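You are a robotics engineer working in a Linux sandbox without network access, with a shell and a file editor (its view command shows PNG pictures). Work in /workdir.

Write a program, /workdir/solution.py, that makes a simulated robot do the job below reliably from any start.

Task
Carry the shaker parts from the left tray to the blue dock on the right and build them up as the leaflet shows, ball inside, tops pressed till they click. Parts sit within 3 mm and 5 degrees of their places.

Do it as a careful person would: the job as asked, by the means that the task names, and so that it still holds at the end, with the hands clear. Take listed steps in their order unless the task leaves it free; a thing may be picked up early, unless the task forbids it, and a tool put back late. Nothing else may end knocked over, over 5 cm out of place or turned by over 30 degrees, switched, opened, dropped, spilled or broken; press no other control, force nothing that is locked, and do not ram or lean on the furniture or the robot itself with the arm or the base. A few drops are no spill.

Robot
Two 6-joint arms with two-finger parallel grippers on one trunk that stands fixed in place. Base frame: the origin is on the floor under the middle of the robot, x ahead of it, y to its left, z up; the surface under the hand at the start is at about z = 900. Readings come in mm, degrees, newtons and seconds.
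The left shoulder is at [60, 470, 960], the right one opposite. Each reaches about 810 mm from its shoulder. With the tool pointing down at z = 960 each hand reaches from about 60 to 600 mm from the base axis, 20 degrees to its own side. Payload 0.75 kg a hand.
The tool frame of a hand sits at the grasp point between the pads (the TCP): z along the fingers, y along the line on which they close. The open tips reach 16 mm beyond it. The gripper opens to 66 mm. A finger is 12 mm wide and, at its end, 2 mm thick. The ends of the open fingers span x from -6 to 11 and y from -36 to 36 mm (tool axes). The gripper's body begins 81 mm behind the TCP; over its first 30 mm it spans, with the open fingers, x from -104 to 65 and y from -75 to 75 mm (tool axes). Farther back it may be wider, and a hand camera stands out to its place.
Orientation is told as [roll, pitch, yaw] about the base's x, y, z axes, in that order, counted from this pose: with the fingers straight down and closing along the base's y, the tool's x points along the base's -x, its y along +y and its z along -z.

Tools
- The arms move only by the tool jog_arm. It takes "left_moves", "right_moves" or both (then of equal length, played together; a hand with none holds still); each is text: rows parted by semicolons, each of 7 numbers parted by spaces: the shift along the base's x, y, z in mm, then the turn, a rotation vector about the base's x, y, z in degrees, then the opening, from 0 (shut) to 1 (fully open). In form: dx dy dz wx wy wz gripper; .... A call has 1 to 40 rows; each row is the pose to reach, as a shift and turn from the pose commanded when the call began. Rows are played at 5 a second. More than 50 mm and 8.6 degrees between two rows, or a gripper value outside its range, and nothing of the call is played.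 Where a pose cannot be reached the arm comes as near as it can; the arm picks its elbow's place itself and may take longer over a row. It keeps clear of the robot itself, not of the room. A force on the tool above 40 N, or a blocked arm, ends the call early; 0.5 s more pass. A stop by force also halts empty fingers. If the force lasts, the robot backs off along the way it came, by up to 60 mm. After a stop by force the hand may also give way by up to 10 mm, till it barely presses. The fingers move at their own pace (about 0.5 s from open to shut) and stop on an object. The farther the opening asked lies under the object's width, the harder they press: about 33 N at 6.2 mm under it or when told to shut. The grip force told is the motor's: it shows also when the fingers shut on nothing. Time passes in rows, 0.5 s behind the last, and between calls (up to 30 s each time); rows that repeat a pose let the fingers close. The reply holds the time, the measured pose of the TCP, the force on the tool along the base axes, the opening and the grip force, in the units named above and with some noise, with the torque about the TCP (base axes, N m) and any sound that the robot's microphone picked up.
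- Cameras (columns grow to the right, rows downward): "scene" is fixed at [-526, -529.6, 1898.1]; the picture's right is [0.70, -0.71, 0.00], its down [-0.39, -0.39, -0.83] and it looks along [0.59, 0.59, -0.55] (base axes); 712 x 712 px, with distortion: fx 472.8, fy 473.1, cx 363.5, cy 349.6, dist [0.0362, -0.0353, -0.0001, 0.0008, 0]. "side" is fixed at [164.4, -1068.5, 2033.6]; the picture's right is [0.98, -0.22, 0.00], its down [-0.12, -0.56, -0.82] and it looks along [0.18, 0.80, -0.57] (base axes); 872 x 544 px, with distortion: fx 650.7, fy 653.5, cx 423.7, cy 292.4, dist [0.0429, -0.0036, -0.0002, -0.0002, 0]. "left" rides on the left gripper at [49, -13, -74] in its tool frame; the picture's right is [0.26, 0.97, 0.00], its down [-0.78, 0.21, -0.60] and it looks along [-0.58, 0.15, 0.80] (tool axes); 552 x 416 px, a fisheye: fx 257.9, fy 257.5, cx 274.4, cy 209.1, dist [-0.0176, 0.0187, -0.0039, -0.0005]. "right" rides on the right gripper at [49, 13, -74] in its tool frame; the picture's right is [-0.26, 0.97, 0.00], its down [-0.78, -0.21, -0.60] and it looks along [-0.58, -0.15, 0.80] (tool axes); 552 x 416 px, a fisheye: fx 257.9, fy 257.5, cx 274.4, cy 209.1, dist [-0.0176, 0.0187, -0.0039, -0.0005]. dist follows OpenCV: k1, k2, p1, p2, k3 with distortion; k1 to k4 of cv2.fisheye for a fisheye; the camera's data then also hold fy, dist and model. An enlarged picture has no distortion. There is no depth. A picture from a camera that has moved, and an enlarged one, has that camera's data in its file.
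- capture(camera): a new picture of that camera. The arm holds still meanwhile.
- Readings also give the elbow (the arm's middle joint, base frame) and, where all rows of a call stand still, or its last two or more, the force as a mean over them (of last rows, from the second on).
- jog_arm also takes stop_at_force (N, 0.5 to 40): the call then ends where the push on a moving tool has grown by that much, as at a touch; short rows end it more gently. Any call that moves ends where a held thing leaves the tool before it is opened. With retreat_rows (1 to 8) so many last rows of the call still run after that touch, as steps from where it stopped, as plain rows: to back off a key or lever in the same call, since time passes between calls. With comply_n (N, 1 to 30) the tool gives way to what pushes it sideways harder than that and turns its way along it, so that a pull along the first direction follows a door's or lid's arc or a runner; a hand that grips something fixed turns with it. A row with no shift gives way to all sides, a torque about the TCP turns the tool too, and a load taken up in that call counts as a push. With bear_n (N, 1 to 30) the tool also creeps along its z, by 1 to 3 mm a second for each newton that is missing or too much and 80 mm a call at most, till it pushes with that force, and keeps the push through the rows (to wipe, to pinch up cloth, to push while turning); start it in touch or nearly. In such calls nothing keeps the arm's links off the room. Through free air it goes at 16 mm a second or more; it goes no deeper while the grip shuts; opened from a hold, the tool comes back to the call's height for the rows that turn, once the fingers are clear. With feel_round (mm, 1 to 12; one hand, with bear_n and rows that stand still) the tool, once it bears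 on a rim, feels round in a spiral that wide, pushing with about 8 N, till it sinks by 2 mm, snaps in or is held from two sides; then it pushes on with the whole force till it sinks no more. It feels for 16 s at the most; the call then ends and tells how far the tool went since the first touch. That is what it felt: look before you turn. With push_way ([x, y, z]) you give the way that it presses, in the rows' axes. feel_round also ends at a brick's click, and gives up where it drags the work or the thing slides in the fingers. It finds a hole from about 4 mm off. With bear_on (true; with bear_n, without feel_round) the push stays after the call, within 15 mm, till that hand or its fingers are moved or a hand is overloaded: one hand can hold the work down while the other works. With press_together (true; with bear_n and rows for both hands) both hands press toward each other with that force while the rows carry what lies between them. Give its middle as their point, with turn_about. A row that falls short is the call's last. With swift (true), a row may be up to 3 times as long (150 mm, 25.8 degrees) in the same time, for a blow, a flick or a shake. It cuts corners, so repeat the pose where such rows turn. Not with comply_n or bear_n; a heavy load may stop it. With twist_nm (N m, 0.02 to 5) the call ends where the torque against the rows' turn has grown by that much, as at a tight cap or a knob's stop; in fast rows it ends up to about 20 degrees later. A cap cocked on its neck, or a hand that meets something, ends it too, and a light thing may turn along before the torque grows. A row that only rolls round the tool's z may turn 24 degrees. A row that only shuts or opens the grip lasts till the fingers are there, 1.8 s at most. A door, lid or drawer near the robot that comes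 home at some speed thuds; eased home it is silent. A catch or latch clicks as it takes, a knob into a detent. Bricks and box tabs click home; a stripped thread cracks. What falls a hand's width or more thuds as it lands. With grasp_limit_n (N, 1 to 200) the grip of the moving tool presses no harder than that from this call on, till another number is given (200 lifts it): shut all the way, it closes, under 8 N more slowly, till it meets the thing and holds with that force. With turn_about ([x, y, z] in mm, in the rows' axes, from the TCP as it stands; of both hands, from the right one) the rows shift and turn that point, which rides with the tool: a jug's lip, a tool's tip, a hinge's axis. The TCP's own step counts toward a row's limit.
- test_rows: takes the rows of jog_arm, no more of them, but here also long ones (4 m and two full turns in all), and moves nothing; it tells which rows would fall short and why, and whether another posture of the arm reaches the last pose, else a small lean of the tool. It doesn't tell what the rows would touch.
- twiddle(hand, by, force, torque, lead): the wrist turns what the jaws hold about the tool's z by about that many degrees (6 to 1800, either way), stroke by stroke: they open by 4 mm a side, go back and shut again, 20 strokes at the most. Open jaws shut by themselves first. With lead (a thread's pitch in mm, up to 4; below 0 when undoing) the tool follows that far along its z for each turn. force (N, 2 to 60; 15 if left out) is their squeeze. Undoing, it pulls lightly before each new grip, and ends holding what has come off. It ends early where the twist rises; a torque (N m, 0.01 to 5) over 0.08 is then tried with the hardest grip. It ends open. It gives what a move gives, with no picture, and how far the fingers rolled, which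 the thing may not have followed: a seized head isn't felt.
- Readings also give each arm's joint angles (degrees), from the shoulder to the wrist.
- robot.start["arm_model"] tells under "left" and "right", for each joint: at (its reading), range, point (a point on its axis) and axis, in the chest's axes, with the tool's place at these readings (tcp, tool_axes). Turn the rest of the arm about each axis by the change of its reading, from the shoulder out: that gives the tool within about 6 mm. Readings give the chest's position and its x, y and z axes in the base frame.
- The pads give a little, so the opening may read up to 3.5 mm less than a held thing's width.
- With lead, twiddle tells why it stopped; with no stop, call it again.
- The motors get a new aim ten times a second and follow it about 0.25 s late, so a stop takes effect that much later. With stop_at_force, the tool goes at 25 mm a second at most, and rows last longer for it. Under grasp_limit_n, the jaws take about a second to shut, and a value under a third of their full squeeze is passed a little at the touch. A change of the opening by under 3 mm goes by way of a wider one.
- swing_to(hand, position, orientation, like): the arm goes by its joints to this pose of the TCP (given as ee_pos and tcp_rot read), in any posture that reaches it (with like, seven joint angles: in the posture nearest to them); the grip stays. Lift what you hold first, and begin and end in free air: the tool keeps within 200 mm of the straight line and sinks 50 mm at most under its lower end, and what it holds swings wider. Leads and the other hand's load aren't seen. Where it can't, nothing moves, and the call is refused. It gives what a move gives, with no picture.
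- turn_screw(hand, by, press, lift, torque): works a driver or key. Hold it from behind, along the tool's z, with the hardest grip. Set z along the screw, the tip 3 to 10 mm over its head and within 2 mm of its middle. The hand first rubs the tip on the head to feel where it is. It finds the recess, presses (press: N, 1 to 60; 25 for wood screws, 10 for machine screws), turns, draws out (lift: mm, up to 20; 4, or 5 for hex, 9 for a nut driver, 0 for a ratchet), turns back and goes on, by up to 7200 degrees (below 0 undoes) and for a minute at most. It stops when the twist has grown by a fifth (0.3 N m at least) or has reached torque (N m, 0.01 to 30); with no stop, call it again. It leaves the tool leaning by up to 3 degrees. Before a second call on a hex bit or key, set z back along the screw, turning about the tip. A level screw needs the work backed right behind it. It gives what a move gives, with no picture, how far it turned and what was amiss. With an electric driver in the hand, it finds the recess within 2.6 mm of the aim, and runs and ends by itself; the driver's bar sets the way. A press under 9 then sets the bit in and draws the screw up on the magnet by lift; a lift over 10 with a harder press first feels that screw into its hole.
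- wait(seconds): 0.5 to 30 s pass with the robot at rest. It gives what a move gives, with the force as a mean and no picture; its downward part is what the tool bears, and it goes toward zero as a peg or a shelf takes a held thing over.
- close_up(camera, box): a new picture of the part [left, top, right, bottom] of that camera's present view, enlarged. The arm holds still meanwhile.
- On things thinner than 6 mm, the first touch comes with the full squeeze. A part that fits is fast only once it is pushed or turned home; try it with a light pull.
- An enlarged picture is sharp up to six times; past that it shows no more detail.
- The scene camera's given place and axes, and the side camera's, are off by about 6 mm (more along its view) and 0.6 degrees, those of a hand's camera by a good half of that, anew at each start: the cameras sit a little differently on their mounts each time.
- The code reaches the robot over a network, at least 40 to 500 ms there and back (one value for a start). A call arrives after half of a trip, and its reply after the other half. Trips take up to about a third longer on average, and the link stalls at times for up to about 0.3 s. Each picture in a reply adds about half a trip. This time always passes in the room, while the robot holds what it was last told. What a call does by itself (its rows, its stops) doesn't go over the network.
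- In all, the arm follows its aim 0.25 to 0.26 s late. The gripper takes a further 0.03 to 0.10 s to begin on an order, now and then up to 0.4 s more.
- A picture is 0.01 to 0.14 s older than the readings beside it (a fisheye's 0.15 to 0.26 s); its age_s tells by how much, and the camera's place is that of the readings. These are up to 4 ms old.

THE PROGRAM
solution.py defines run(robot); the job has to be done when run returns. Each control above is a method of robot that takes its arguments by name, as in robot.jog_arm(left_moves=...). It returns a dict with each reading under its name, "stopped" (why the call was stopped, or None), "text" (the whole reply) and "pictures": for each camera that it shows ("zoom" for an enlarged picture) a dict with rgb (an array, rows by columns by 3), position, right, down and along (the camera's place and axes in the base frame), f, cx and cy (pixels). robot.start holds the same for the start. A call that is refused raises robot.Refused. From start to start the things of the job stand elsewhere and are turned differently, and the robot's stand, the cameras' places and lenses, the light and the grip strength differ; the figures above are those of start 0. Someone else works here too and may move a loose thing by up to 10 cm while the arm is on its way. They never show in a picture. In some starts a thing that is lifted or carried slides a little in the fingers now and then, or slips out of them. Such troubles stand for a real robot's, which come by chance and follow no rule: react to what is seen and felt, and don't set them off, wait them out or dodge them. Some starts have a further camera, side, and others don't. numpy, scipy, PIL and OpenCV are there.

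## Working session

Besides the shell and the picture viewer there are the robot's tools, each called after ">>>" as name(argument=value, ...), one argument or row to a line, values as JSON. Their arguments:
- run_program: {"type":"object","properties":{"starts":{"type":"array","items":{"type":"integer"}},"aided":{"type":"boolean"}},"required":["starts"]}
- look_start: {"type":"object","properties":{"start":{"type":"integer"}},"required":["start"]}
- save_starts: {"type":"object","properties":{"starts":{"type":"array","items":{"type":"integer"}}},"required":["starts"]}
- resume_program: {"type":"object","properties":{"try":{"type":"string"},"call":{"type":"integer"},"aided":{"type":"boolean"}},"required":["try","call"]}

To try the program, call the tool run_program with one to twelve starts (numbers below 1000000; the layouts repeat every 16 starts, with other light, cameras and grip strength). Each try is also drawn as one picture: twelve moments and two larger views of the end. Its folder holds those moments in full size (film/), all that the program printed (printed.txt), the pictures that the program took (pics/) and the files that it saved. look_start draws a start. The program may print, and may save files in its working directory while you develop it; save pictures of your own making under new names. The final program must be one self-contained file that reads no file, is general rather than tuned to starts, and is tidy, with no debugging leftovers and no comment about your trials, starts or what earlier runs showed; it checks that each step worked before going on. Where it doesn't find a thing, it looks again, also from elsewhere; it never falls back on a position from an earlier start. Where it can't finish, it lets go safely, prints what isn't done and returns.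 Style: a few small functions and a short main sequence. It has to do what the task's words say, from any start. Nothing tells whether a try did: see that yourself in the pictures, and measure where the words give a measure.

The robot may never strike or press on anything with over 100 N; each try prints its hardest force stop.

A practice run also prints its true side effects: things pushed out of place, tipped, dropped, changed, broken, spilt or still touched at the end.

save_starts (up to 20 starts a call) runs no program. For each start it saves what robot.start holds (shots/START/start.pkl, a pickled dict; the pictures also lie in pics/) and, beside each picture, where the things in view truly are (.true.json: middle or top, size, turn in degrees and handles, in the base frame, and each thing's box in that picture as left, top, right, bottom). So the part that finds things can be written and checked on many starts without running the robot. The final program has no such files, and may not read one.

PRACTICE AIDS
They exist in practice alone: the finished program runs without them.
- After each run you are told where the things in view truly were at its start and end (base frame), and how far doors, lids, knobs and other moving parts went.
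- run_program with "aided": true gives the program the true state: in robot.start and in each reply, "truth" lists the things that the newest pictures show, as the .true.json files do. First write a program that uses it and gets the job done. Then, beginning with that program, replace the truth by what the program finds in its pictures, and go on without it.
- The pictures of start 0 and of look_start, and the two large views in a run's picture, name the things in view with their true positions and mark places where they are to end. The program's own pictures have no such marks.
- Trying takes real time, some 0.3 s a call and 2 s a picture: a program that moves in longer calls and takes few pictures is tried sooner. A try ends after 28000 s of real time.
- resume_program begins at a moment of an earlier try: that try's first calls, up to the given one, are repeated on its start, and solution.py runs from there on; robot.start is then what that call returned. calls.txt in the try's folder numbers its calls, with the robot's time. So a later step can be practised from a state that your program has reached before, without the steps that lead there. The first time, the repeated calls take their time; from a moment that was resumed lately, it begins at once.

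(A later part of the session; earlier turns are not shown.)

```bash
cd /workdir && cat src/c_vision.py
```

```text
# ---------------------------------------------------------------- seeing

FAINT = 0.06    # slope of an edge that barely shows


def pixels(picture, rays):
    """Where rays, given in the camera's axes, fall in a picture."""
    off_axis = norm(rays[..., :2], axis=-1, keepdims=True) + 1e-9
    angle = np.arctan2(off_axis, rays[..., 2:])
    if picture.get("model") == "fisheye":
        spread = angle * np.polyval([*picture["dist"][::-1], 1], angle ** 2)
    else:
        spread = np.tan(np.minimum(angle, 1.5))
    focal = [picture["f"], picture.get("fy", picture["f"])]
    return rays[..., :2] / off_axis * spread * focal + [picture["cx"], picture["cy"]]


def camera_pose(picture):
    axes = np.array([picture["right"], picture["down"], picture["along"]]).T
    return frame(picture["position"], Rotation.from_matrix(axes).as_rotvec(degrees=True))


def sample(image, at, border=cv2.BORDER_REPLICATE):
    return cv2.remap(image, np.float32(at), None, cv2.INTER_LINEAR, borderMode=border)


class View:
    """A hand camera's picture, redrawn as by a pinhole camera that looks straight at a target."""

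    SIZE = 440

    def __init__(self, picture, camera, target, radius, fingers):
        self.camera, self.pose = camera, aimed(place(camera), target)
        self.scale = 2 * radius / self.SIZE
        self.focal = norm(target - place(camera)) / self.scale
        self.eye, self.to_view = place(camera), inv(self.pose)
        steps = (np.arange(self.SIZE) - self.SIZE / 2) / self.focal
        rays = np.dstack([*np.meshgrid(steps, steps), np.ones((self.SIZE, self.SIZE))])
        source = pixels(picture, rays @ (inv(camera) @ self.pose)[:3, :3].T)
        self.rgb = sample(np.float32(picture["rgb"]), source)
        self.tone = np.sqrt(cv2.GaussianBlur(self.rgb, (0, 0), 0.8) + 4)
        clear = sample(np.ones(picture["rgb"].shape[:2], np.uint8), source, cv2.BORDER_CONSTANT)
        for corners in fingers:
            cv2.fillConvexPoly(clear, cv2.convexHull(np.int32(self.project(corners))), 0)
        self.clear = cv2.erode(clear, np.ones((7, 7)), borderValue=0)

    def project(self, points, pose=np.eye(4)):
        seen = apply(self.to_view @ pose, points)
        return seen[..., :2] * (self.focal / np.maximum(seen[..., 2:], 5)) + self.SIZE / 2

    def cells(self, at):
        """Rows and columns of the pixels nearest to these picture positions."""
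        index = np.clip(at + 0.5, 0, self.SIZE - 1).astype(int)
        return index[..., 1], index[..., 0]

    def trace(self, pose, points, tangents):
        """Picture positions and normals of a curve."""
        at = self.project(points, pose)
        along = self.project(points + 0.1 * tangents, pose) - at
        return at, unit(along[..., ::-1] * [-1, 1])

    def outline(self, shape, pose, others=()):
        """The shape's visible edge points, with their positions and normals in the picture."""
        points, tangents = shape.outline(place(inv(pose) @ self.pose))
        at, normals = self.trace(pose, points, tangents)
        points = apply(pose, points)
        shown = self.clear[self.cells(at)] > 0
        for other, where in others:
            shown &= ~other.hides(apply(inv(where), points), place(inv(where) @ self.pose), 1)
        return points[shown], at[shown], normals[shown]

    @cached_property
    def grain(self):
        """Per pixel a complex number: twice the angle of its edge's normal, and its clearness."""
        across, down = (cv2.Sobel(self.tone, -1, *order) / 8 for order in [(1, 0), (0, 1)])
        doubled = (across + 1j * down) ** 2
        return doubled.sum(2) / (abs(doubled).sum(2) + FAINT ** 2) * self.clear

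    def alignment(self, at, normals):
        """From 1, where an edge with this normal passes, to -1, where one crosses it."""
        cosine = (self.grain[self.cells(at)] * (normals[..., 0] - 1j * normals[..., 1]) ** 2).real
        return cosine * cosine ** 2

    def likeness(self, shape, poses):
        """How well the outline runs along edges, in poses that all turn one side to the eye."""
        points, tangents = shape.outline(place(inv(poses[0]) @ self.pose))
        likeness = np.ones(len(poses))
        for step in (11, 2):
            hopeful = likeness > 0.2
            curves = self.trace(poses[hopeful], points[::step], tangents[::step])
            likeness[hopeful] = self.alignment(*curves).mean(1)
        return likeness

    def search(self, shape, spots, stances):
        """The poses on these spots in which the shape seems to show, the likeliest first."""
        spots = spots[self.clear[self.cells(self.project(spots + UP * shape.radius))] > 0]
        poses = frame(spots) @ spun(bearing(spots - self.eye))
        bands = norm((spots - self.eye)[:, :2], axis=1) // 10
        likeness = np.zeros((len(spots), len(stances)))
        for band in np.unique(bands):
            for k, stance in enumerate(stances):
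                likeness[bands == band, k] = self.likeness(shape, poses[bands == band] @ stance)
        while likeness.max(initial=0) > 0.35:
            best, k = np.unravel_index(likeness.argmax(), likeness.shape)
            yield poses[best] @ stances[k]
            likeness[norm(spots - spots[best], axis=1) < 1.5 * shape.radius] = 0

    def edges_near(self, at, normals, reach, darker=False):
        """Offset (pixels) and clearness (0 to 1) of the best edge along each normal."""
        step = max(0.5, reach / 25)
        offsets = np.arange(-int(reach / step) - 2, int(reach / step) + 3) * step
        line = at[:, None] + normals[:, None] * offsets[:, None]
        along = normals[:, None, ::-1] * [1, -1]
        profile = sum(sample(self.tone, line + k * along) for k in (-3, -1.5, 0, 1.5, 3)) / 5
        change = (profile[:, 2:] - profile[:, :-2]) / (2 * step)
        slope = np.maximum(change[..., 0], 0) if darker else norm(change, axis=2)
        before, here, after = slope[:, :-2], slope[:, 1:-1], slope[:, 2:]
        aligned = np.clip(2 * self.alignment(line[:, 2:-2], normals[:, None]), 0, 1)
        peaks = here * (here > before) * (here >= after) * aligned
        nearness = np.exp(-(offsets[2:-2] / reach) ** 2)
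        best = np.arange(len(at)), (np.sqrt(peaks) * nearness).argmax(1)
        bend = np.minimum(before[best] - 2 * here[best] + after[best], -1e-9)
        fine = np.clip((before[best] - after[best]) / (2 * bend), -1, 1)
        return offsets[2:-2][best[1]] + step * fine, aligned[best] * np.minimum(peaks[best] / (2 * FAINT), 1)


@dataclass
class Sighting:
    pose: np.ndarray
    match: float            # share of the visible outline that lies on edges
    certainty: np.ndarray   # inverse covariance of the shift and turn


def clearest(sightings, least=0.0):
    good = [sighting for sighting in sightings if sighting.match >= least]
    return max(good, key=lambda sighting: sighting.match, default=None)


def edge_equations(view, shape, pose, reach, others, darker):
    """How a small step of the pose moves each outline point, and how far off its edge lies (mm)."""
    points, at, normals = view.outline(shape, pose, others)
    if not len(points):
        return np.zeros((0, 6)), np.zeros(0), np.zeros(0)
    offsets, weights = view.edges_near(at, normals, max(reach / view.scale, 2), darker)
    nudged = apply(moved(pose, 0.01 * np.eye(6)) @ inv(pose), points)
    slopes = ((view.project(nudged) - at) * normals).sum(2).T / 0.01
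    return slopes * view.scale, offsets * view.scale, weights


def fit(view, shape, guess, doubt, reaches, others=(), darker=False, start=np.zeros(6)):
    """Pull the shape's outline onto the edges; doubt tells how far off the guess may be."""
    pose, prior = moved(guess, start), np.diag(np.array(doubt, float) ** -2)
    grain = max(0.15, 0.6 * view.scale)
    for reach in reaches:
        slopes, offsets, clearness = edge_equations(view, shape, pose, reach, others, darker)
        step, pull = np.zeros(6), prior @ gap(guess, pose)
        for width in np.geomspace(max(reach, grain), max(reach / 4, grain), 5):
            weights = clearness / (1 + ((offsets - slopes @ step) / width) ** 2) ** 2
            weighted = slopes.T * weights / (3 * width) ** 2
            certainty = weighted @ slopes + prior
            step = np.linalg.solve(certainty, weighted @ offsets + pull)
        pose = moved(pose, step)
    hits = clearness * (abs(offsets - slopes @ step) < 2 * grain)
    return Sighting(pose, hits.sum() / max(len(hits), 40), certainty)


def best_fit(view, shape, guess, doubt, others):
    """Fit from many starts, since shiny things show false edges beside the true ones."""
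    starts = np.random.default_rng(0).uniform(-1, 1, (20, 6)) * np.linspace(0, 2, 20)[:, None] ** 0.5
    return clearest(fit(view, shape, guess, doubt, (doubt[0] + 1, 2.5, 1.5, 1, 0.6), others, start=start)
                    for start in starts * doubt)


def darkness(rgb):
    return np.clip(2 - 4 * rgb[..., 0] / np.percentile(rgb[..., 0], 85), 0, 1)


def blueness(rgb):
    return np.clip(8 * (rgb[..., 2] - rgb[..., 0]) / (rgb[..., 2] + 20), 0, 1)


def spot_slab(view, slab):
    """Rough pose of the plate: where the counter has a patch of its size and tint."""
    tint = blueness if slab is DOCK else darkness
    cell, span = 5.0, int(slab.radius / 5) + 5
    xs, ys = np.arange(0, 900, cell), view.eye[1] + np.arange(-600, 600, cell)
    at = view.project(grid(xs, ys, [COUNTER + slab.height])).reshape(len(xs), len(ys), 2)
    plan = np.float32((tint(view.rgb) - 0.5) * view.clear)[view.cells(at)]
    steps = np.arange(-span, span + 1) * cell
    found = []
    for yaw in range(-90, 90, 5):
        local = apply(spun(-yaw), grid(steps, steps, [0]))
        beyond = slab.beyond(local).reshape(len(steps), -1)
        inside, border = beyond < -3, (beyond > 3) & (beyond < 22)
        score = cv2.filter2D(plan, -1, inside / inside.sum() - border / border.sum(),
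                             borderType=cv2.BORDER_CONSTANT)
        i, j = np.unravel_index(score.argmax(), score.shape)
        found.append((score[i, j], xs[i], ys[j], yaw))
    score, x, y, yaw = max(found)
    return frame((x, y, COUNTER), yaw * UP) if score > 0.45 else None


def fit_slab(view, slab, guess, reach, tilt):
    """Fit the plate's border first, then all of it, whichever way round matches better."""
    border = Slab(slab.name, (*2 * slab.half, slab.height), slab.rounding)
    doubt = [2 * reach, 2 * reach, 4 * tilt, tilt, tilt, reach / 3]
    rough = fit(view, border, guess, doubt, np.geomspace(reach, 2, 6), darker=True).pose
    ways = [rough, rough @ spun(180)] if slab.rings else [rough]
    return clearest(fit(view, slab, way, doubt, (3, 2, 1.5, 1, 1)) for way in ways)


def sight_slab(view, slab, expected, tilt):
    """Look for the plate both where it is expected and anywhere in the view."""
    guesses = [(expected, 6), (spot_slab(view, slab), 20)]
    return clearest((fit_slab(view, slab, guess, reach, tilt)
                     for guess, reach in guesses if guess is not None), 0.65)
```

```bash
cd /workdir && cat src/d_arm.py src/e_calibration.py
```

```text
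# ---------------------------------------------------------------- arms

JOINTS = [0, 1, 3, 4, 5, 6]
DROOP = np.array([0, 0.9, 0.5, 0, 0.05, 0])                # mean lag of the joints behind their aim
STICKING = np.array([0.1, 0.7, 0.33, 0.12, 0.15, 0.1])     # what friction adds to it, either way
FIRM = 33.0    # the hardest push, in newtons
# Joint angles short of the limits, of a stretched elbow or wrist and of a shoulder leaning back.
WORKING = np.array([[-120, -42, 27, -100, 20, -165], [120, 65, 170, 100, 122, 165]])
# Sections of a finger: its extent in the tool's x, in y beyond half the opening, and its z.
FINGER = [((-1.5, 8.5), (0, 2.5), [16]), ((-19, 19), (5, 23), [-34]),
          ((-29, 28), (7, 27), [-48]), ((-29, 28), (7, 27), [-66])]
HAND = np.concatenate([grid((-22, 28), np.linspace(-75, 75, 7), [-80]),    # rail
                       grid((45, 66), (-23, 0, 23), (-72, -95)),           # camera
                       grid((-104, -70), (-25, 25), (-88, -135)),          # bracket
                       grid((-35, 35), (-35, 35), (-140, -185, -230))])    # wrist


def finger_pieces(opening):
    """Corners of the convex pieces that make up the fingers."""
    sections = [grid(*section) + [0, opening / 2, 0] for section in FINGER]
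    return np.array([np.concatenate(pair) * [1, side, 1]
                     for pair in zip(sections, sections[1:]) for side in (-1, 1)])


def hand_points(opening):
    pieces = finger_pieces(opening)
    blades = np.linspace(pieces[:2, :4], pieces[:2, 4:], 5)
    return np.concatenate([blades.reshape(-1, 3), *pieces[4:], HAND])


class Chain:
    """The arm's nominal kinematics."""

    def __init__(self, model, chest):
        self.zero, self.axes = np.array(model["at"])[JOINTS], unit(np.array(model["axis"])[JOINTS])
        self.points = np.array(model["point"])[JOINTS] + chest
        turn = Rotation.from_matrix(np.array(model["tool_axes"]).T).as_rotvec(degrees=True)
        self.tool = frame(np.add(model["tcp"], chest), turn)
        self.twists = np.zeros((6, 4, 4))
        self.twists[:, :3, :3] = np.cross(np.eye(3), self.axes[:, None])
        self.twists[:, :3, 3] = np.cross(self.points, self.axes)

    def links(self, joints):
        angles = np.radians(joints - self.zero)[..., None, None]
        turns = (np.eye(4) + np.sin(angles) * self.twists
                 + (1 - np.cos(angles)) * (self.twists @ self.twists))
        for k in range(1, 6):
            turns[..., k, :, :] = turns[..., k - 1, :, :] @ turns[..., k, :, :]
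        return turns

    def forward(self, joints):
        return self.links(joints)[..., 5, :, :] @ self.tool

    def jacobian(self, joints):
        links = self.links(joints)
        axes = (links[..., :3, :3] @ self.axes[..., None])[..., 0]
        points = apply(links, self.points[:, None])[..., 0, :]
        levers = place(links[..., 5:, :, :] @ self.tool) - points
        return np.swapaxes(np.concatenate([np.radians(np.cross(axes, levers)), axes], -1), -1, -2)

    def inverse(self, pose, joints, low=-180, high=180):
        """The joint angles, sought from the given ones, that come nearest to the pose (or poses)."""
        for _ in range(14):
            slopes, miss = self.jacobian(joints), gap(pose, self.forward(joints))[..., None]
            free = np.where((slopes * miss).sum(-2) > 0, joints < high, joints > low)
            slopes = slopes * free[..., None, :]
            across = np.swapaxes(slopes, -1, -2)
            step = np.linalg.solve(across @ slopes + 1e-3 * np.eye(6), across @ miss)[..., 0]
            step /= np.maximum(abs(step).max(-1, keepdims=True) / 25, 1)
            joints = np.clip(joints + step, low, high)
            if abs(step).max() < 1e-3:
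                break
        return joints

    def facing(self, pose):
        """A posture with the elbow up that is turned toward the pose."""
        way = bearing(place(pose) - self.points[0])
        swing = (way - bearing(self.points[4] - self.points[0])) * self.axes[0, 2]
        roll = (bearing(pose[..., :3, 1]) - way + 90) % 360 - 180
        roll = roll * -np.sign(self.axes[5] @ self.tool[:3, 2])
        return np.stack(np.broadcast_arrays(self.zero[0] + swing, 5, 85, 0, 70, roll), -1)


class Arm:
    """One arm with its camera. Its poses are true ones: the readings, set right by calibration."""

    def __init__(self, robot, side):
        self.robot, self.side, self.sign = robot, side, 1 if side == "left" else -1
        self.chain = Chain(robot.start["arm_model"][side], np.array(robot.start["chest position"]))
        self.shoulder, self.clicked = self.chain.points[1], False
        self.read(robot.wait(seconds=0.5))
        self.lens = robot.capture(camera=side)["pictures"][side]
        self.told_mount = inv(self.chain.forward(self.joints)) @ camera_pose(self.lens)
        self.set_errors(np.zeros(18))
        self.aim, self.droop = self.joints - DROOP / 2, DROOP
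        self.opening = FULL_OPEN
        self.load = self.hold = None    # the part in the hand, and its pose in the tool's frame

    def set_errors(self, errors):
        """Six joint offsets, then a shift and turn each for the camera's mount and the shoulder."""
        self.errors, self.offsets = errors, errors[:6]
        self.mount = moved(self.told_mount, errors[6:12])
        self.base = moved(frame(self.shoulder), errors[12:]) @ frame(-self.shoulder)

    def read(self, reply):
        turn = Rotation.from_euler("xyz", reply[f"{self.side}_tcp_rot"], degrees=True)
        told = frame(reply[f"{self.side}_ee_pos"], turn.as_rotvec(degrees=True)) @ attitude(0, 0)
        self.joints = self.chain.inverse(told, np.array(reply[f"{self.side}_joint angles"])[JOINTS])
        self.width, self.push = reply[f"{self.side}_width"], reply[f"{self.side}_ft_force"][2]
        return self.listen(reply)

    def listen(self, reply):
        self.clicked |= any(sound in str(reply.get("heard")) for sound in ("snap", "click"))
        return reply

    def pose_at(self, joints):
        return self.base @ self.chain.forward(joints + self.offsets)

    @property
    def pose(self):
        return self.pose_at(self.joints)

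    def joints_for(self, pose, near=None):
        pose, limits = inv(self.base) @ pose, WORKING + [[-2], [2]] + self.offsets
        start = self.chain.facing(pose) if near is None else near + self.offsets
        return self.chain.inverse(pose, start, *limits) - self.offsets

    def ease(self, pose):
        """Degrees that the joints have to spare at the pose; below zero it is out of reach."""
        joints = self.joints_for(pose)
        spare = np.minimum(joints - WORKING[0], WORKING[1] - joints).min(-1)
        return np.where(norm(gap(pose, self.pose_at(joints)), axis=-1) < 0.5, spare, -90)

    def play(self, aims, openings=None):
        """Command these joint angles, a row each."""
        steps = gap(self.chain.forward(np.array(aims)), self.chain.forward(self.aim))
        openings = np.broadcast_to(self.opening if openings is None else openings, len(steps))
        rows = np.c_[steps, np.clip(openings / FULL_OPEN, 0, 1)]
        text = "; ".join(" ".join(f"{value:.3f}" for value in row) for row in rows)
        stopped = self.read(self.robot.jog_arm(**{f"{self.side}_moves": text}))["stopped"]
        self.aim, self.opening = aims[-1], openings[-1]
        if stopped or abs(self.aim - self.joints).max() > 20:
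            self.aim = self.joints - DROOP
            raise Trouble(f"the {self.side} arm was stopped: {stopped or 'it fell short'}")

    def path(self, goal, pace):
        """Joint angles along the straight way, pace mm apart, or by the joints where that fails."""
        way = gap(goal, self.pose)
        count = int(max(norm(way[:3]) / pace, norm(way[3:]) / 6)) + 2
        poses = between(self.pose, goal, count)
        path = np.array([self.joints, *self.joints_for(poses[1:])])
        if abs(gap(poses, self.pose_at(path))).max() > 15 or abs(np.diff(path, axis=0)).max() > 30:
            return np.linspace(path[0], path[-1], int(abs(path[-1] - path[0]).sum() / 6) + count)
        return path

    def follow(self, path):
        """Go through these joint angles, aiming ahead of the joints' droop and friction."""
        steps = np.diff(path, axis=0)
        lag = np.clip(self.joints - self.aim, self.droop - STICKING, self.droop + STICKING)
        aims = [self.aim]
        for joints, step in zip(path, [steps[0], *steps]):
            lag = np.where(abs(step) > 0.03, self.droop - np.sign(step) * STICKING, lag)
            stride = gap(self.pose_at(joints - lag), self.pose_at(aims[-1]))
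            rows = int(max(norm(stride[:3]) / 42, norm(stride[3:]) / 7.5)) + 1
            aims.extend(np.linspace(aims[-1], joints - lag, rows + 1)[1:])
        aims.append(aims[-1])
        for first in range(1, len(aims), 40):
            self.play(aims[first:first + 40])
        lag = self.joints - self.aim
        if norm(gap(*self.pose_at(path[[0, -1]]))) < 40:
            self.droop = np.clip(self.droop, lag - STICKING, lag + STICKING)
        else:
            self.droop = (self.droop + DROOP) / 2

    def move(self, goal, pace=25.0):
        self.follow(self.path(goal, pace))

    def settle(self, goal, within=1.0):
        """Go to the pose and correct until the readings agree, or nearly so if the joints stick."""
        for leniency in np.linspace(1, 3, 14):
            if norm(gap(goal, self.pose) * [1, 1, 0.5, 0.7, 0.7, 0.3]) < leniency * within:
                return
            self.move(goal, 12)

    def nudge(self, goal, down):
        """A small step down or up, steered back over the goal by the joints that stick least."""
        slopes, steering = self.chain.jacobian(self.joints + self.offsets), [0, 4]
        step = np.linalg.solve(slopes, [0, 0, -down, 0, 0, 0])
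        aside = np.clip(gap(goal, self.pose)[:2], -2, 2)
        step[steering] += np.linalg.solve(slopes[:2, steering], aside / 2)
        self.play([self.aim + step])

    def land(self, goal, beyond=6):
        """Sink until the load rests on something, or the hand is so far beyond the goal."""
        heights = [gap(self.pose, goal)[2]]
        while heights[-1] > -beyond:
            self.nudge(goal, 1.5)
            heights.append(gap(self.pose, goal)[2])
            stalled = sum(height < heights[-1] + 1.2 for height in heights[:-1])
            if stalled >= (3 if heights[-1] < 3 or self.push > 9 else 10) or self.push > FIRM:
                return

    def press(self, goal):
        """Press ever harder until something clicks."""
        for _ in range(30):
            if self.clicked or self.push > FIRM:
                return
            self.nudge(goal, 2)

    def relax(self, goal):
        """Take the push off without lifting."""
        level = self.pose[2, 3]
        for _ in range(30):
            if self.push < 4.5 or self.pose[2, 3] > level + 1.5:
                return
            self.nudge(goal, -1.5)

    def grip(self, opening, rows=1):
        """Move the fingers to this opening over so many rows."""
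        openings = np.linspace(self.opening, opening, rows + 1)[1:]
        self.play([self.aim] * (rows + 1), [*openings, opening])

    def rest(self):
        for _ in range(6):
            before = self.pose
            self.read(self.robot.wait(seconds=0.5))
            if norm(gap(self.pose, before)) < 1:
                return

    def snap(self, target, radius, with_fingers=False):
        """An enlarged picture of what lies within radius of the target."""
        camera = self.pose @ self.mount
        ring = circle(radius, norm(target - place(camera)), 24)[0]
        at = pixels(self.lens, apply(inv(camera) @ aimed(place(camera), target), ring))
        size = self.lens["rgb"].shape[1::-1]
        box = np.clip([at.min(0) - 1, at.max(0) + 2], 0, size).astype(int)
        if np.ptp(box, axis=0).min() < 16 or np.ptp(at, axis=0).max() > 0.7 * size[1]:
            picture = self.listen(self.robot.capture(camera=self.side))["pictures"][self.side]
        else:
            reply = self.robot.close_up(camera=self.side, box=box.ravel().tolist())
            picture = self.listen(reply)["pictures"]["zoom"]
        self.joints = self.chain.inverse(camera_pose(picture) @ inv(self.told_mount), self.joints)
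        masked = [] if with_fingers else apply(self.pose, finger_pieces(self.width))
        return View(picture, self.pose @ self.mount, target, radius, masked)

    def viewpoint(self, target, swing, slant, distance, ahead=14):
        """The tool pose whose camera sees the target from that side, slant and distance."""
        turn = attitude(bearing(target - self.shoulder) + swing, np.subtract(slant, ahead))
        sight = unit(np.array([-np.tan(np.radians(ahead)), -self.mount[1, 3] / 150, 1]))
        return frame(target) @ turn @ frame(-place(self.mount) - np.multiply.outer(distance, sight))


# ---------------------------------------------------------------- calibration

ARM_DOUBT = np.repeat([1.5, 0.8, 0.8, 3, 2.5, 2, 3, 0.4, 6, 0.4], [1] * 6 + [3] * 4)
VIEW_DOUBT = np.repeat([0.2, 0.05], 3)


class Calibration:
    """Finds both arms' errors, and where the plates lie, from sightings of plates and fingertips."""

    def __init__(self, arms):
        self.shots = {arm: [] for arm in arms}
        self.plates = {}

    def count(self, arm, mark):
        return sum(shot[0] is mark for shot in self.shots[arm])

    def note(self, arm, view, mark, sighting):
        weight = np.linalg.cholesky(inv(inv(sighting.certainty) + np.diag(VIEW_DOUBT ** 2))).T
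        self.shots[arm].append((mark, arm.joints, view.camera, sighting.pose, weight))
        start = [arm.errors for arm in self.shots]
        start += [(*pose[:2, 3], bearing(pose[:3, 0])) for pose in self.plates.values()]
        self.assume(least_squares(self.misfit, np.concatenate(start), loss="soft_l1", f_scale=2).x)

    def assume(self, values):
        errors, spots = np.split(values, [len(self.shots) * len(ARM_DOUBT)])
        for arm, own in zip(self.shots, errors.reshape(-1, len(ARM_DOUBT))):
            arm.set_errors(own)
        for plate, (x, y, yaw) in zip(self.plates, spots.reshape(-1, 3)):
            self.plates[plate] = frame((x, y, COUNTER), yaw * UP)

    def misfit(self, values):
        self.assume(values)
        misses = [arm.errors / ARM_DOUBT for arm in self.shots]
        for arm in filter(self.shots.get, self.shots):
            marks, joints, cameras, seen, weights = map(np.array, zip(*self.shots[arm]))
            tools = arm.pose_at(joints)
            poses = np.array([self.plates.get(mark, tool) for mark, tool in zip(marks, tools)])
            miss = gap(cameras @ inv(tools @ arm.mount) @ poses, seen)
            misses.append((weights @ miss[..., None]).ravel())
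        return np.concatenate(misses)

    def add_plate(self, arm, view, plate):
        tilt = 2 if len(self.shots[arm]) > 3 else 6
        if sighting := sight_slab(view, plate, self.plates.get(plate), tilt):
            self.plates.setdefault(plate, sighting.pose)
            self.note(arm, view, plate, sighting)

    def add_fingertips(self, arm, view):
        rough = fit(view, FINGERTIPS, arm.pose, [4, 4, 4, 1, 1, 1], (8, 6, 4, 2)).pose
        sighting = fit(view, FINGERTIPS, rough, [9, 9, 9, 3, 3, 3], (2.5, 1.5, 1, 0.6))
        if sighting.match > 0.9:
            self.note(arm, view, FINGERTIPS, sighting)
```

```bash
cd /workdir && cat src/f_scene.py
```

```text
# ---------------------------------------------------------------- the counter and what is on it

# How far off a guessed pose may be.
STANDING = [4, 4, 1, 0.3, 0.3, 0.3]
SEATED = [2, 2, 1, 1, 1, 1]
HELD = [4, 4, 5, 5, 5, 5]
ASKEW = [6, 6, 5, 10, 10, 10]
NEARBY = frame(grid(range(-4, 5, 2), range(-4, 5, 2), [0]))
# How well an outline has to match. Things that can look like a piece of another come last.
LEAST_MATCH = {SHAKER_SEAT: 0.6, JIGGER_SEAT: 0.6, TIN: 0.56, STRAINER: 0.5, JIGGER: 0.6, CUP: 0.44,
               CAP: 0.6, BALL: 0.6}
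SIDES = [(0, 30), (45, 25), (-45, 35)]    # swing and slant of the looks at one place


class Scene:
    """Where things were last seen."""

    def __init__(self, left, right):
        self.arms = self.left, self.right = left, right
        self.plates, self.poses, self.cups, self.built = {}, {}, [], []
        self.fallen = None    # the part that need not be upright any more

    def put_plate(self, plate, pose):
        if plate is DOCK:
            for part in self.built:
                self.poses[part] = pose @ inv(self.plates[DOCK]) @ self.poses[part]
        self.poses.update({seat: pose @ spot for seat, spot in plate.seats.items()})
        self.plates[plate] = pose

    def put(self, shape, pose):
        """Enter a thing in place of whatever was taken to stand there; a cup displaces no part."""
        def apart(other, where):
            return norm((other.centre(where) - shape.centre(pose))[:2]) > 28

        self.cups = [where for where in self.cups if apart(CUP, where)]
        if shape is not CUP:
            self.poses = {other: where for other, where in self.poses.items()
                          if apart(other, where) or other not in self.loose()} | {shape: pose}
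        elif all(apart(*thing) for thing in self.poses.items()):
            self.cups.append(pose)

    def upset(self, part):
        self.fallen = None if part is BALL else part

    def loose(self):
        return sorted(set(LEAST_MATCH) - {*DOCK.seats, *self.built}, key=self.rank)

    def rank(self, shape):
        """The higher, the more easily a piece of something else is mistaken for it."""
        return shape is self.fallen, list(LEAST_MATCH).index(shape)

    def things(self):
        return [*self.poses.items(), *((CUP, pose) for pose in self.cups)]

    def goal(self, part):
        base, height = STEPS[part]
        return self.poses[base] @ frame(UP * height)

    def lane(self, ahead, y):
        """A point on the counter, so far ahead of the line through tray and dock."""
        dock, tray = place(self.plates[DOCK]), place(self.plates[TRAY])
        return np.array([np.interp(y, (dock[1], tray[1]), (dock[0], tray[0])) + ahead, y, COUNTER])

    def beyond(self, plate, points):
        return plate.beyond(apply(inv(self.plates[plate]), points))

    def on_ground(self, points):
        level = (COUNTER + TRAY_FLOOR * (self.beyond(TRAY, points) < 0)
                 + DOCK.height * (self.beyond(DOCK, points) < 0))
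        return np.c_[points[:, :2], level]

    def spot(self, part):
        """The point of the ground under the part's middle."""
        return self.on_ground(part.centre(self.poses[part])[None])[0]

    def room(self, points, but_at=None):
        """Least distance of each set of points from all that stands on the counter."""
        z = points[..., 2] - COUNTER
        distances = [shape.distance(apply(inv(pose), points)) for shape, pose in self.things()
                     if but_at is None or norm((shape.centre(pose) - but_at)[:2]) > 15]
        if self.plates:
            distances += [np.maximum(abs(self.beyond(TRAY, points) + 2) - 2, z - TRAY.height),
                          np.maximum(self.beyond(DOCK, points), z - DOCK.height)]
        return np.min([z + 10, *distances], axis=(0, -1))

    def explains(self, view, shape, guess):
        """Whether a known thing accounts for what looks like the shape in this pose."""
        axis = apply(guess, np.outer(np.linspace(0, shape.height, 9), UP))
        return any(norm(shape.centre(pose - guess)) < 8 if other is shape
                   else other.hides(apply(inv(pose), axis), place(inv(pose) @ view.pose)).mean() > 0.4
                   and (other not in self.loose() or view.likeness(other, NEARBY @ pose).max() > 0.25)
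                   for other, pose in self.things() if self.rank(other) <= self.rank(shape))


def travel(scene, arm, goal):
    """Go to the pose, rising over whatever is in the way. A load is carried no higher than need be."""
    path, points = arm.path(goal, 25), hand_points(arm.width)
    route, lifts = arm.pose_at(path), np.zeros(len(path))
    if arm.load:
        points = np.concatenate([points, apply(arm.hold, arm.load.points)])
        heights = route[:, 2, 3] - route[[0, -1], 2, 3].min()
        route, lifts[[0, -1]] = raised(route, -heights), heights[[0, -1]]
    for lift in range(0, 300, 10):
        lifts = np.maximum(lifts, (lift + 10) * (scene.room(apply(raised(route, lift), points)) < 30))
    steps = np.arange(len(path))
    route = raised(route, (lifts - 25 * np.maximum(abs(steps - steps[:, None]) - 1, 0)).max(1))
    if route[0, 2, 3] > arm.pose[2, 3] + 5:
        arm.move(route[0])
    arm.follow(arm.joints_for(route, path))
    if route[-1, 2, 3] > goal[2, 3] + 5:
        arm.move(goal)


def park(scene, arm):
    home = frame((250, 430 * arm.sign, COUNTER + 300)) @ attitude(-10 * arm.sign, 5)
    if norm(gap(home, arm.pose)) > 40:
        if arm.pose[2, 3] < COUNTER + 170:
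            arm.move(raised(arm.pose, COUNTER + 200 - arm.pose[2, 3]))
        travel(scene, arm, home)


def make_way(scene, arm):
    park(scene, scene.left if arm is scene.right else scene.right)


def approach(scene, arm, target, swing, slant, distance):
    """Go to where the camera sees the target about so."""
    changes = grid([0, -15, 15, -30, 30], range(-20, 41, 5), range(-80, 201, 40))
    poses = arm.viewpoint(target, *(changes + [swing, slant, distance]).T)
    cost = (norm(changes / [20, 10, 60], axis=1) + 10 * np.maximum(-arm.ease(poses), 0)
            + 100 * np.maximum(COUNTER + 170 - poses[:, 2, 3], 0)
            + 100 * np.maximum(35 - scene.room(apply(poses, hand_points(FULL_OPEN))), 0))
    make_way(scene, arm)
    travel(scene, arm, poses[cost.argmin()])
    if arm.opening < FULL_OPEN:
        arm.grip(FULL_OPEN)
    arm.rest()


def look(scene, arm, target, radius, swing=0, slant=30, distance=360):
    approach(scene, arm, target, swing, slant, distance)
    return arm.snap(target, radius)


def sightings(scene, arm, shape, *guesses):
    """Fit the shape in an enlarged picture, from each of the guesses, given as (pose, doubt)."""
    centre = shape.centre(guesses[0][0])
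    view = arm.snap(centre, shape.size + 12)
    others = [(other, pose) for other, pose in scene.things()
              if other is not shape and other.distance(apply(inv(pose), centre))[0] > 0]
    if arm.load not in (None, shape):
        others.append((arm.load, arm.pose @ arm.hold))
    return [best_fit(view, shape, pose, doubt, others) for pose, doubt in guesses]


def sight(scene, arm, shape, *guesses):
    """The best sighting; the first guess stands unless another matches clearly better."""
    first, *others = sightings(scene, arm, shape, *guesses)
    return clearest(others, first.match + 0.06) or first


def measure(scene, arm, shape, *guesses):
    """The pose of a thing that has to be near the guess."""
    arm.rest()
    sighting = sight(scene, arm, shape, *guesses)
    if sighting.match < 0.85 * LEAST_MATCH[shape]:
        raise Trouble(f"the {shape.name} does not show where it was expected")
    return sighting.pose


def notice(scene, arm, view, shape, spots):
    """Take a closer look at whatever resembles the shape in the view."""
    fallen = shape is scene.fallen
    least = LEAST_MATCH[shape] + 0.08 * fallen
    for guess in view.search(shape, spots, shape.rests() if fallen else SPINS[:1]):
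        guesses = [(guess, STANDING)] + fallen * [(guess, ASKEW), (guess @ shape.stance(180), ASKEW)]
        glance = clearest(fit(view, shape, *each, (4, 2.5, 1.5)) for each in guesses)
        if glance.match > least - 0.1 and not scene.explains(view, shape, guess):
            sighting = sight(scene, arm, shape, *guesses)
            if sighting.match > least:
                scene.put(shape, sighting.pose)
        if shape in scene.poses and norm(shape.centre(scene.poses[shape] - guess)) < shape.size:
            return


def scan(scene, target, swing=0, slant=30, but=None):
    """Look at the counter round the target and take note of what is there."""
    arm = scene.left if target[1] > 0 else scene.right
    view = look(scene, arm, target + 20 * UP, 170, swing, slant)
    steps = np.arange(-170, 171, 2.5)
    spots = scene.on_ground(target + grid(steps, steps, [0]))
    for shape in scene.loose():
        if shape is not but:
            notice(scene, arm, view, shape, spots)


def scan_for(scene, part, target, side):
    """Where the part is, if a fresh look at the target shows it."""
    scene.poses.pop(part, None)
    scan(scene, target, *side)
    return scene.spot(part) if part in scene.poses else None


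def confirmed(scene, part, spot, sides):
    for side in sides:
        again = scan_for(scene, part, spot, side)
        if again is not None and norm(again - spot) < 8:
            return True
        spot = spot if again is None else again
    return False


def find(scene, part):
    """Look for the part where it was last seen, then all over the counter, till two looks agree."""
    tray, dock = place(scene.plates[TRAY]), place(scene.plates[DOCK])
    centre = scene.spot(part) if part in scene.poses else tray
    tiles = sorted((scene.lane(ahead, y) for ahead in (-50, 110)
                    for y in np.arange(tray[1] + 240, dock[1] - 200, -160)),
                   key=lambda tile: norm(tile - centre))
    looks = [(centre, side) for side in SIDES if part in scene.poses]
    for target, side in looks + [(tile, side) for side in SIDES for tile in tiles]:
        spot = scan_for(scene, part, target, side)
        if spot is not None and confirmed(scene, part, spot, sorted(SIDES, key=side.__eq__)):
            return
    raise Lost(f"the {part.name} is nowhere to be seen")


def find_plate(scene, arm, plate):
    for y, swing in [(300, 0), (150, 20), (450, -20)]:
        view = look(scene, arm, np.array([400, y * arm.sign, COUNTER]), 450, swing, 25, 420)
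        if (pose := spot_slab(view, plate)) is not None:
            return pose
    raise Trouble(f"the {arm.side} hand sees no {plate.name}")


def calibrate(scene):
    """Each arm looks at its own plate from all round, then at the other one's."""
    left, right = scene.left, scene.right
    calibration = Calibration([left, right])
    around = [(0, 5), (110, 5), (55, 35), (0, 25), (-110, 5), (-55, 35), (0, 40), (0, -5)]
    for arm, plate in [(right, DOCK), (left, TRAY), (left, DOCK), (right, TRAY)]:
        own = plate not in calibration.plates
        pose = find_plate(scene, arm, plate) if own else calibration.plates[plate]
        angles = around if own else [(0, 55), (-25 * arm.sign, 55), (15 * arm.sign, 45)]
        distance = 1.3 * plate.radius + 140 if own else 520
        for swing, slant in angles:
            view = look(scene, arm, place(pose), plate.radius + 45, swing, slant, distance)
            if not calibration.count(arm, FINGERTIPS):
                calibration.add_fingertips(arm, arm.snap(place(arm.pose), 55, with_fingers=True))
            calibration.add_plate(arm, view, plate)
            pose = calibration.plates.get(plate, pose)
        if calibration.count(arm, plate) < 0.6 * len(angles):
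            raise Trouble(f"the {arm.side} arm could not be calibrated")
    for plate, pose in calibration.plates.items():
        scene.put_plate(plate, pose)
```

```bash
cd /workdir && cat src/g_handling.py src/h_job.py
```

```text
# ---------------------------------------------------------------- handling

PAD = np.array([3.5, 0, 12])    # where the fingers touch what they hold, in the tool's frame
TIP = np.array([3.5, 0, 16])
GRIP = {TIN: 88, BALL: 16.5, STRAINER: 44.5, CAP: 14, JIGGER: 60}    # height of the pads on a part
LIFT = 36.0


def girth(part):
    """Width of what the fingers have to pass and hold."""
    return 2 * part.radius_at(np.linspace(GRIP[part], part.height)).max()


def gape(part):
    return min(girth(part) + 14, FULL_OPEN)


def hover(part, pose, tool):
    """How far the tool has to rise for its fingertips to be clear of the part."""
    return apply(pose, part.points)[:, 2].max() - apply(tool, TIP)[0, 2] + 18


def awkwardness(scene, arm, part, poses, holds):
    """What speaks against holding the part in each pose (rows) with each hold (columns)."""
    tools, centre = poses[:, None] @ inv(holds), part.centre(poses[0])
    costs = np.full(tools.shape[:2], np.inf)
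    usable = (lean(tools) > 110) & (abs(tools[..., 2, 1]) <= abs(tools[..., 2, 1]).min() + 0.09)
    if not usable.any():
        return costs
    tools = tools[usable]
    ends = np.array([tools, raised(tools, 40)])
    ease = np.minimum(*map(arm.ease, ends))
    room = np.minimum(scene.room(apply(ends, hand_points(gape(part))), centre),
                      scene.room(apply(ends, HAND), centre) - 10).min(0)
    swing = (bearing(tools[:, :3, 1]) - bearing(centre - arm.shoulder) + 90) % 360 - 180
    costs[usable] = (((180 - lean(tools)) / 20) ** 2 + (swing / 90) ** 2
                     + np.exp((8 - ease) / 4) + np.exp((14 - room) / 3))
    return costs


def drawback(scene, part, poses):
    """What speaks against leaving the part so: it will rock, or has to be turned once more."""
    away = (bearing(poses[:, :3, 2]) - bearing(place(poses) - scene.right.shoulder)) % 360 - 180
    rocking = 4 + (4 * lean(poses) / max(part.tipping, 1)) ** 2
    return np.select([lean(poses) < 1, lean(poses) < 45], [0, rocking], 40 + (away / 30) ** 2)


def plan(scene, arm, part, targets):
    """The least awkwardness of taking the part to one of the target poses, and the grasp for it."""
    holds = inv(raised(attitude(0, np.arange(-180, 180, 5)) @ frame(-PAD), GRIP[part]))
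    poses = scene.poses[part] @ SPINS
    first = awkwardness(scene, arm, part, poses, holds)
    handy = first.min(0) <= first.min() + 40
    later = awkwardness(scene, arm, part, targets, holds[handy]) + drawback(scene, part, targets)[:, None]
    costs = first[:, handy] + later.min(0)
    pose, hold = np.unravel_index(costs.argmin(), costs.shape)
    return costs.min(), poses[pose] @ inv(holds[handy][hold])


def placing(scene, arm, targets):
    """The handiest of these poses for the load."""
    costs = awkwardness(scene, arm, arm.load, targets, arm.hold[None])[:, 0]
    return targets[np.argmin(costs + drawback(scene, arm.load, targets))]


def holding(arm):
    return arm.load is not None and arm.width > arm.opening + 2


def check_hold(scene, arm):
    """See how the load sits in the fingers now."""
    part, pose = arm.load, arm.pose @ arm.hold
    if not holding(arm):
        raise Trouble(f"the {part.name} is not in the {arm.side} hand")
    doubts = [HELD[:3] + STANDING[3:]] if part is BALL else [HELD, ASKEW]
    pose = measure(scene, arm, part, *((pose, doubt) for doubt in doubts))
    arm.hold = inv(arm.pose) @ pose


def remeasure(scene, arm, part):
    pose = scene.poses[part]
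    guesses = [(pose, STANDING)] + (part is scene.fallen) * [(pose, HELD)]
    scene.poses[part] = measure(scene, arm, part, *guesses)
    return scene.poses[part]


def pick(scene, arm, part, grasp):
    """Come down on the part, looking again on the way, then take and lift it."""
    scene.poses[part] = scene.poses[part] @ spun(bearing((inv(scene.poses[part]) @ grasp)[:3, 1]) - 90)
    hold, above = inv(grasp) @ scene.poses[part], hover(part, scene.poses[part], grasp)
    make_way(scene, arm)
    travel(scene, arm, raised(grasp, above + 20))
    for height, opening, within in [(above, FULL_OPEN, 2), (0, gape(part), 1)]:
        grasp = remeasure(scene, arm, part) @ inv(hold)
        arm.grip(opening)
        arm.move(raised(grasp, height + 3), 8)
        arm.settle(raised(grasp, height), within)
    pose = remeasure(scene, arm, part)
    if norm(place(pose @ inv(hold) - arm.pose)) > 4:
        raise Trouble(f"the fingers did not get round the {part.name}")
    del scene.poses[part]
    arm.load, arm.hold = part, inv(arm.pose) @ pose
    arm.grip(girth(part) - 11, 5)
    arm.move(raised(arm.pose, LIFT), 10)
    check_hold(scene, arm)


def release(scene, arm):
    part = arm.load
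    arm.relax(arm.pose)
    scene.poses[part], arm.load = arm.pose @ arm.hold, None
    arm.grip(gape(part) if lean(scene.poses[part]) < 5 else FULL_OPEN, 6)
    arm.move(raised(arm.pose, hover(part, scene.poses[part], arm.pose) + 10), 8)
    arm.grip(FULL_OPEN)


def set_down(scene, arm, targets):
    part, target = arm.load, placing(scene, arm, targets)
    travel(scene, arm, raised(target @ inv(arm.hold), LIFT))
    with suppress(Trouble):
        check_hold(scene, arm)
    goal = target @ inv(arm.hold)
    arm.settle(raised(goal, 8), 3)
    arm.land(goal)
    if gap(arm.pose, goal)[2] > 12:
        raise Trouble(f"the {part.name} did not come down on the counter")
    scene.upset(part if lean(target) > 1 else None)
    release(scene, arm)


def free_spot(scene, part, arms):
    """The poses in which the part can be left at the best free place that these arms reach."""
    holds = inv(raised(attitude(0, np.array([0, 15, 30])) @ frame(-PAD), GRIP[part]))
    spots = [frame(scene.lane(ahead, y)) for ahead, y in grid([-45, 0, 45], range(-130, 71, 40))]
    wanted = 70 if part is scene.fallen else 40
    own = part.centre(scene.poses[part]) if part in scene.poses else None
    costs = [np.exp((wanted - scene.room(apply(raised(spot, wanted), part.points), own)) / 5)
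             + sum(awkwardness(scene, arm, part, spot @ SPINS, holds).min() for arm in arms)
             for spot in spots]
    return spots[np.argmin(costs)] @ part.leavings()


# ---------------------------------------------------------------- the job

TOPS = (STRAINER, CAP)


def drop_off(scene, part):
    """Where the part's foot is when the hand lets go of it. The fingers cannot open down in the tin."""
    base, height = STEPS[part]
    return place(scene.poses[base] @ frame(UP * (TIN.height - 20 if part is BALL else height)))


def shift(scene, part):
    """Put the part down between the arms, as upright as one grasp can get it."""
    middle, spot = scene.lane(0, 10), scene.spot(part)
    for target in np.linspace(middle, spot, int(norm(spot - middle) / 250) + 1, endpoint=False):
        scan(scene, target, but=part)
    targets = free_spot(scene, part, scene.arms)
    plans = {arm: plan(scene, arm, part, targets) for arm in scene.arms}
    arm = min(plans, key=lambda arm: plans[arm][0])
    pick(scene, arm, part, plans[arm][1])
    set_down(scene, arm, targets)
    if scene.fallen:
        find(scene, part)
    else:
        scene.poses[part] = measure(scene, arm, part, (frame(scene.spot(part)), STANDING))


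def fetch(scene, part):
    """Get the part upright into the right hand, by way of the counter where that takes it."""
    for bearable in (6, 40, 40, 40):
        cost, grasp = plan(scene, scene.right, part, frame(drop_off(scene, part)) @ SPINS)
        if cost < bearable and lean(scene.poses[part]) < 30:
            return pick(scene, scene.right, part, grasp)
        shift(scene, part)
    raise Trouble(f"the right hand cannot get at the {part.name}")


def bring_over(scene, part):
    """Carry the part to just above its base, which is measured anew. Gives the pose to lower it to."""
    arm, base = scene.right, STEPS[part][0]
    target = placing(scene, arm, frame(drop_off(scene, part)) @ SPINS)
    goal, clear = target @ inv(arm.hold), (scene.poses[base] - target)[2, 3] + base.height + 12
    aside = frame(25 * (part is STRAINER) * np.cross(goal[:3, 1], UP))    # or it would hide the tin
    travel(scene, arm, raised(aside @ goal, clear + 14))
    scene.poses[base] = measure(scene, arm, base, (scene.poses[base], SEATED))
    target = frame(drop_off(scene, part) - place(target)) @ target
    arm.move(raised(target @ inv(arm.hold), clear + 6), 15)
    check_hold(scene, arm)
    arm.settle(raised(target @ inv(arm.hold), clear), 1.5)
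    return target


def put_in_ball(scene):
    arm, target = scene.right, bring_over(scene, BALL)
    goal = target @ inv(arm.hold)
    goal = raised(goal, target[2, 3] + GRIP[BALL] - apply(goal, PAD)[0, 2])
    arm.settle(raised(goal, 7), 2)
    arm.land(goal, beyond=0)
    arm.grip(girth(BALL) + 4, 6)
    arm.grip(girth(BALL) - 11, 2)
    arm.move(raised(arm.pose, 50), 8)
    if holding(arm):
        raise Trouble("the ball stayed in the hand")
    scene.poses[BALL], arm.load = scene.goal(BALL), None


def put_on(scene, part):
    """Put the part onto its base, and press it home if it is a top."""
    arm = scene.right
    for _ in range(4):
        target = bring_over(scene, part)
        arm.land(target @ inv(arm.hold))
        check_hold(scene, arm)
        goal = target @ inv(arm.hold)
        if gap(arm.pose, goal)[2] < 5:
            if part in TOPS:
                arm.press(goal)
            arm.relax(goal)
            return release(scene, arm)
        arm.relax(arm.pose)
    raise Trouble(f"the {part.name} does not go onto the {STEPS[part][0].name}")


def tamp(scene, part):
    """Press a top that lies loose on its base home with the fingertips."""
    arm, top = scene.right, place(scene.poses[part]) + UP * part.height
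    goal = frame(top) @ attitude(bearing(top - arm.shoulder), 0) @ frame(-TIP)
    travel(scene, arm, raised(goal, 30))
    arm.grip(12)
    arm.settle(raised(goal, 8), 1.5)
    arm.land(goal)
    arm.press(goal)
    arm.relax(goal)
    arm.move(raised(goal, 30), 8)


def sits_right(scene, part):
    pose = scene.poses[part]
    return lean(pose) < 4 and norm(place(pose - scene.goal(part))) < (9 if part is BALL else 3)


def seen_at_goal(scene, part):
    """Whether the part shows at or about its place, from one side or another."""
    arm, goal, seen = scene.right, scene.goal(part), False
    guesses = [(goal, STANDING)] if part is BALL else [(goal, SEATED), (raised(goal, 6), ASKEW)]
    for swing in (0, -50, 50):
        approach(scene, arm, part.centre(goal), swing, *((0, 260) if part is BALL else (35, 200)))
        sighting = sight(scene, arm, part, *guesses)
        if sighting.match > LEAST_MATCH[part]:
            scene.poses[part], seen = sighting.pose, True
        if sighting.match < 0.3 or seen and sits_right(scene, part):
            break
    return seen


def install(scene, part):
    """One step of the leaflet. After a mishap, the part may have got to its place by itself."""
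    near = part in scene.poses and norm(place(scene.poses[part] - scene.goal(part))[:2]) < 80
    if not (near and seen_at_goal(scene, part)):
        find(scene, part)
    if not sits_right(scene, part):
        fetch(scene, part)
        scene.right.clicked = False
        if part is BALL:
            put_in_ball(scene)
        else:
            put_on(scene, part)
        if not (seen_at_goal(scene, part) and sits_right(scene, part)):
            scene.upset(part)
            raise Trouble(f"the {part.name} does not sit right")
    if part in TOPS and not scene.right.clicked:
        tamp(scene, part)
        if not scene.right.clicked:
            raise Trouble(f"the {part.name} did not click")
    scene.built.append(part)
    scene.right.clicked = False


def let_go(scene, arm):
    """Put what the hand still holds on the counter, and take the hand away."""
    part = arm.load
    if holding(arm):
        set_down(scene, arm, free_spot(scene, part, [arm]))
    elif part:
        scene.poses[part], arm.load = frame(scene.on_ground(place(arm.pose)[None])[0]), None
    if part:
        scene.upset(part)
    park(scene, arm)


def take_stock(scene):
    """After a mishap: empty the hands, and see whether tray and dock lie where they did."""
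    for arm in scene.arms:
        let_go(scene, arm)
    for arm, plate in [(scene.left, TRAY), (scene.right, DOCK)]:
        known = scene.plates[plate]
        view = look(scene, arm, place(known), plate.radius + 100, 0, 20, 1.3 * plate.radius + 200)
        if (sighting := sight_slab(view, plate, known, 0.1)) and norm(gap(sighting.pose, known)) > 3:
            scene.put_plate(plate, sighting.pose)


def persist(scene, part, mishaps):
    for attempt in range(8):
        try:
            if attempt:
                take_stock(scene)
            return install(scene, part)
        except Lost:
            raise
        except mishaps as trouble:
            print(f"Mishap: {trouble}.")
    raise Lost(f"too many mishaps with the {part.name}")


def run(robot):
    scene, mishaps = Scene(Arm(robot, "left"), Arm(robot, "right")), (Trouble, robot.Refused)
    try:
        calibrate(scene)
        for part in STEPS:
            persist(scene, part, mishaps)
    except mishaps as trouble:
        print(f"Giving up: {trouble}.")
    for arm in scene.arms:
        try:
            let_go(scene, arm)
        except mishaps as trouble:
            print(f"The {arm.side} hand could not be put away: {trouble}.")
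    undone = [part.name for part in STEPS if part not in scene.built]
    print(f"Not done: {', '.join(undone)}." if undone else "The shaker is built.")
```

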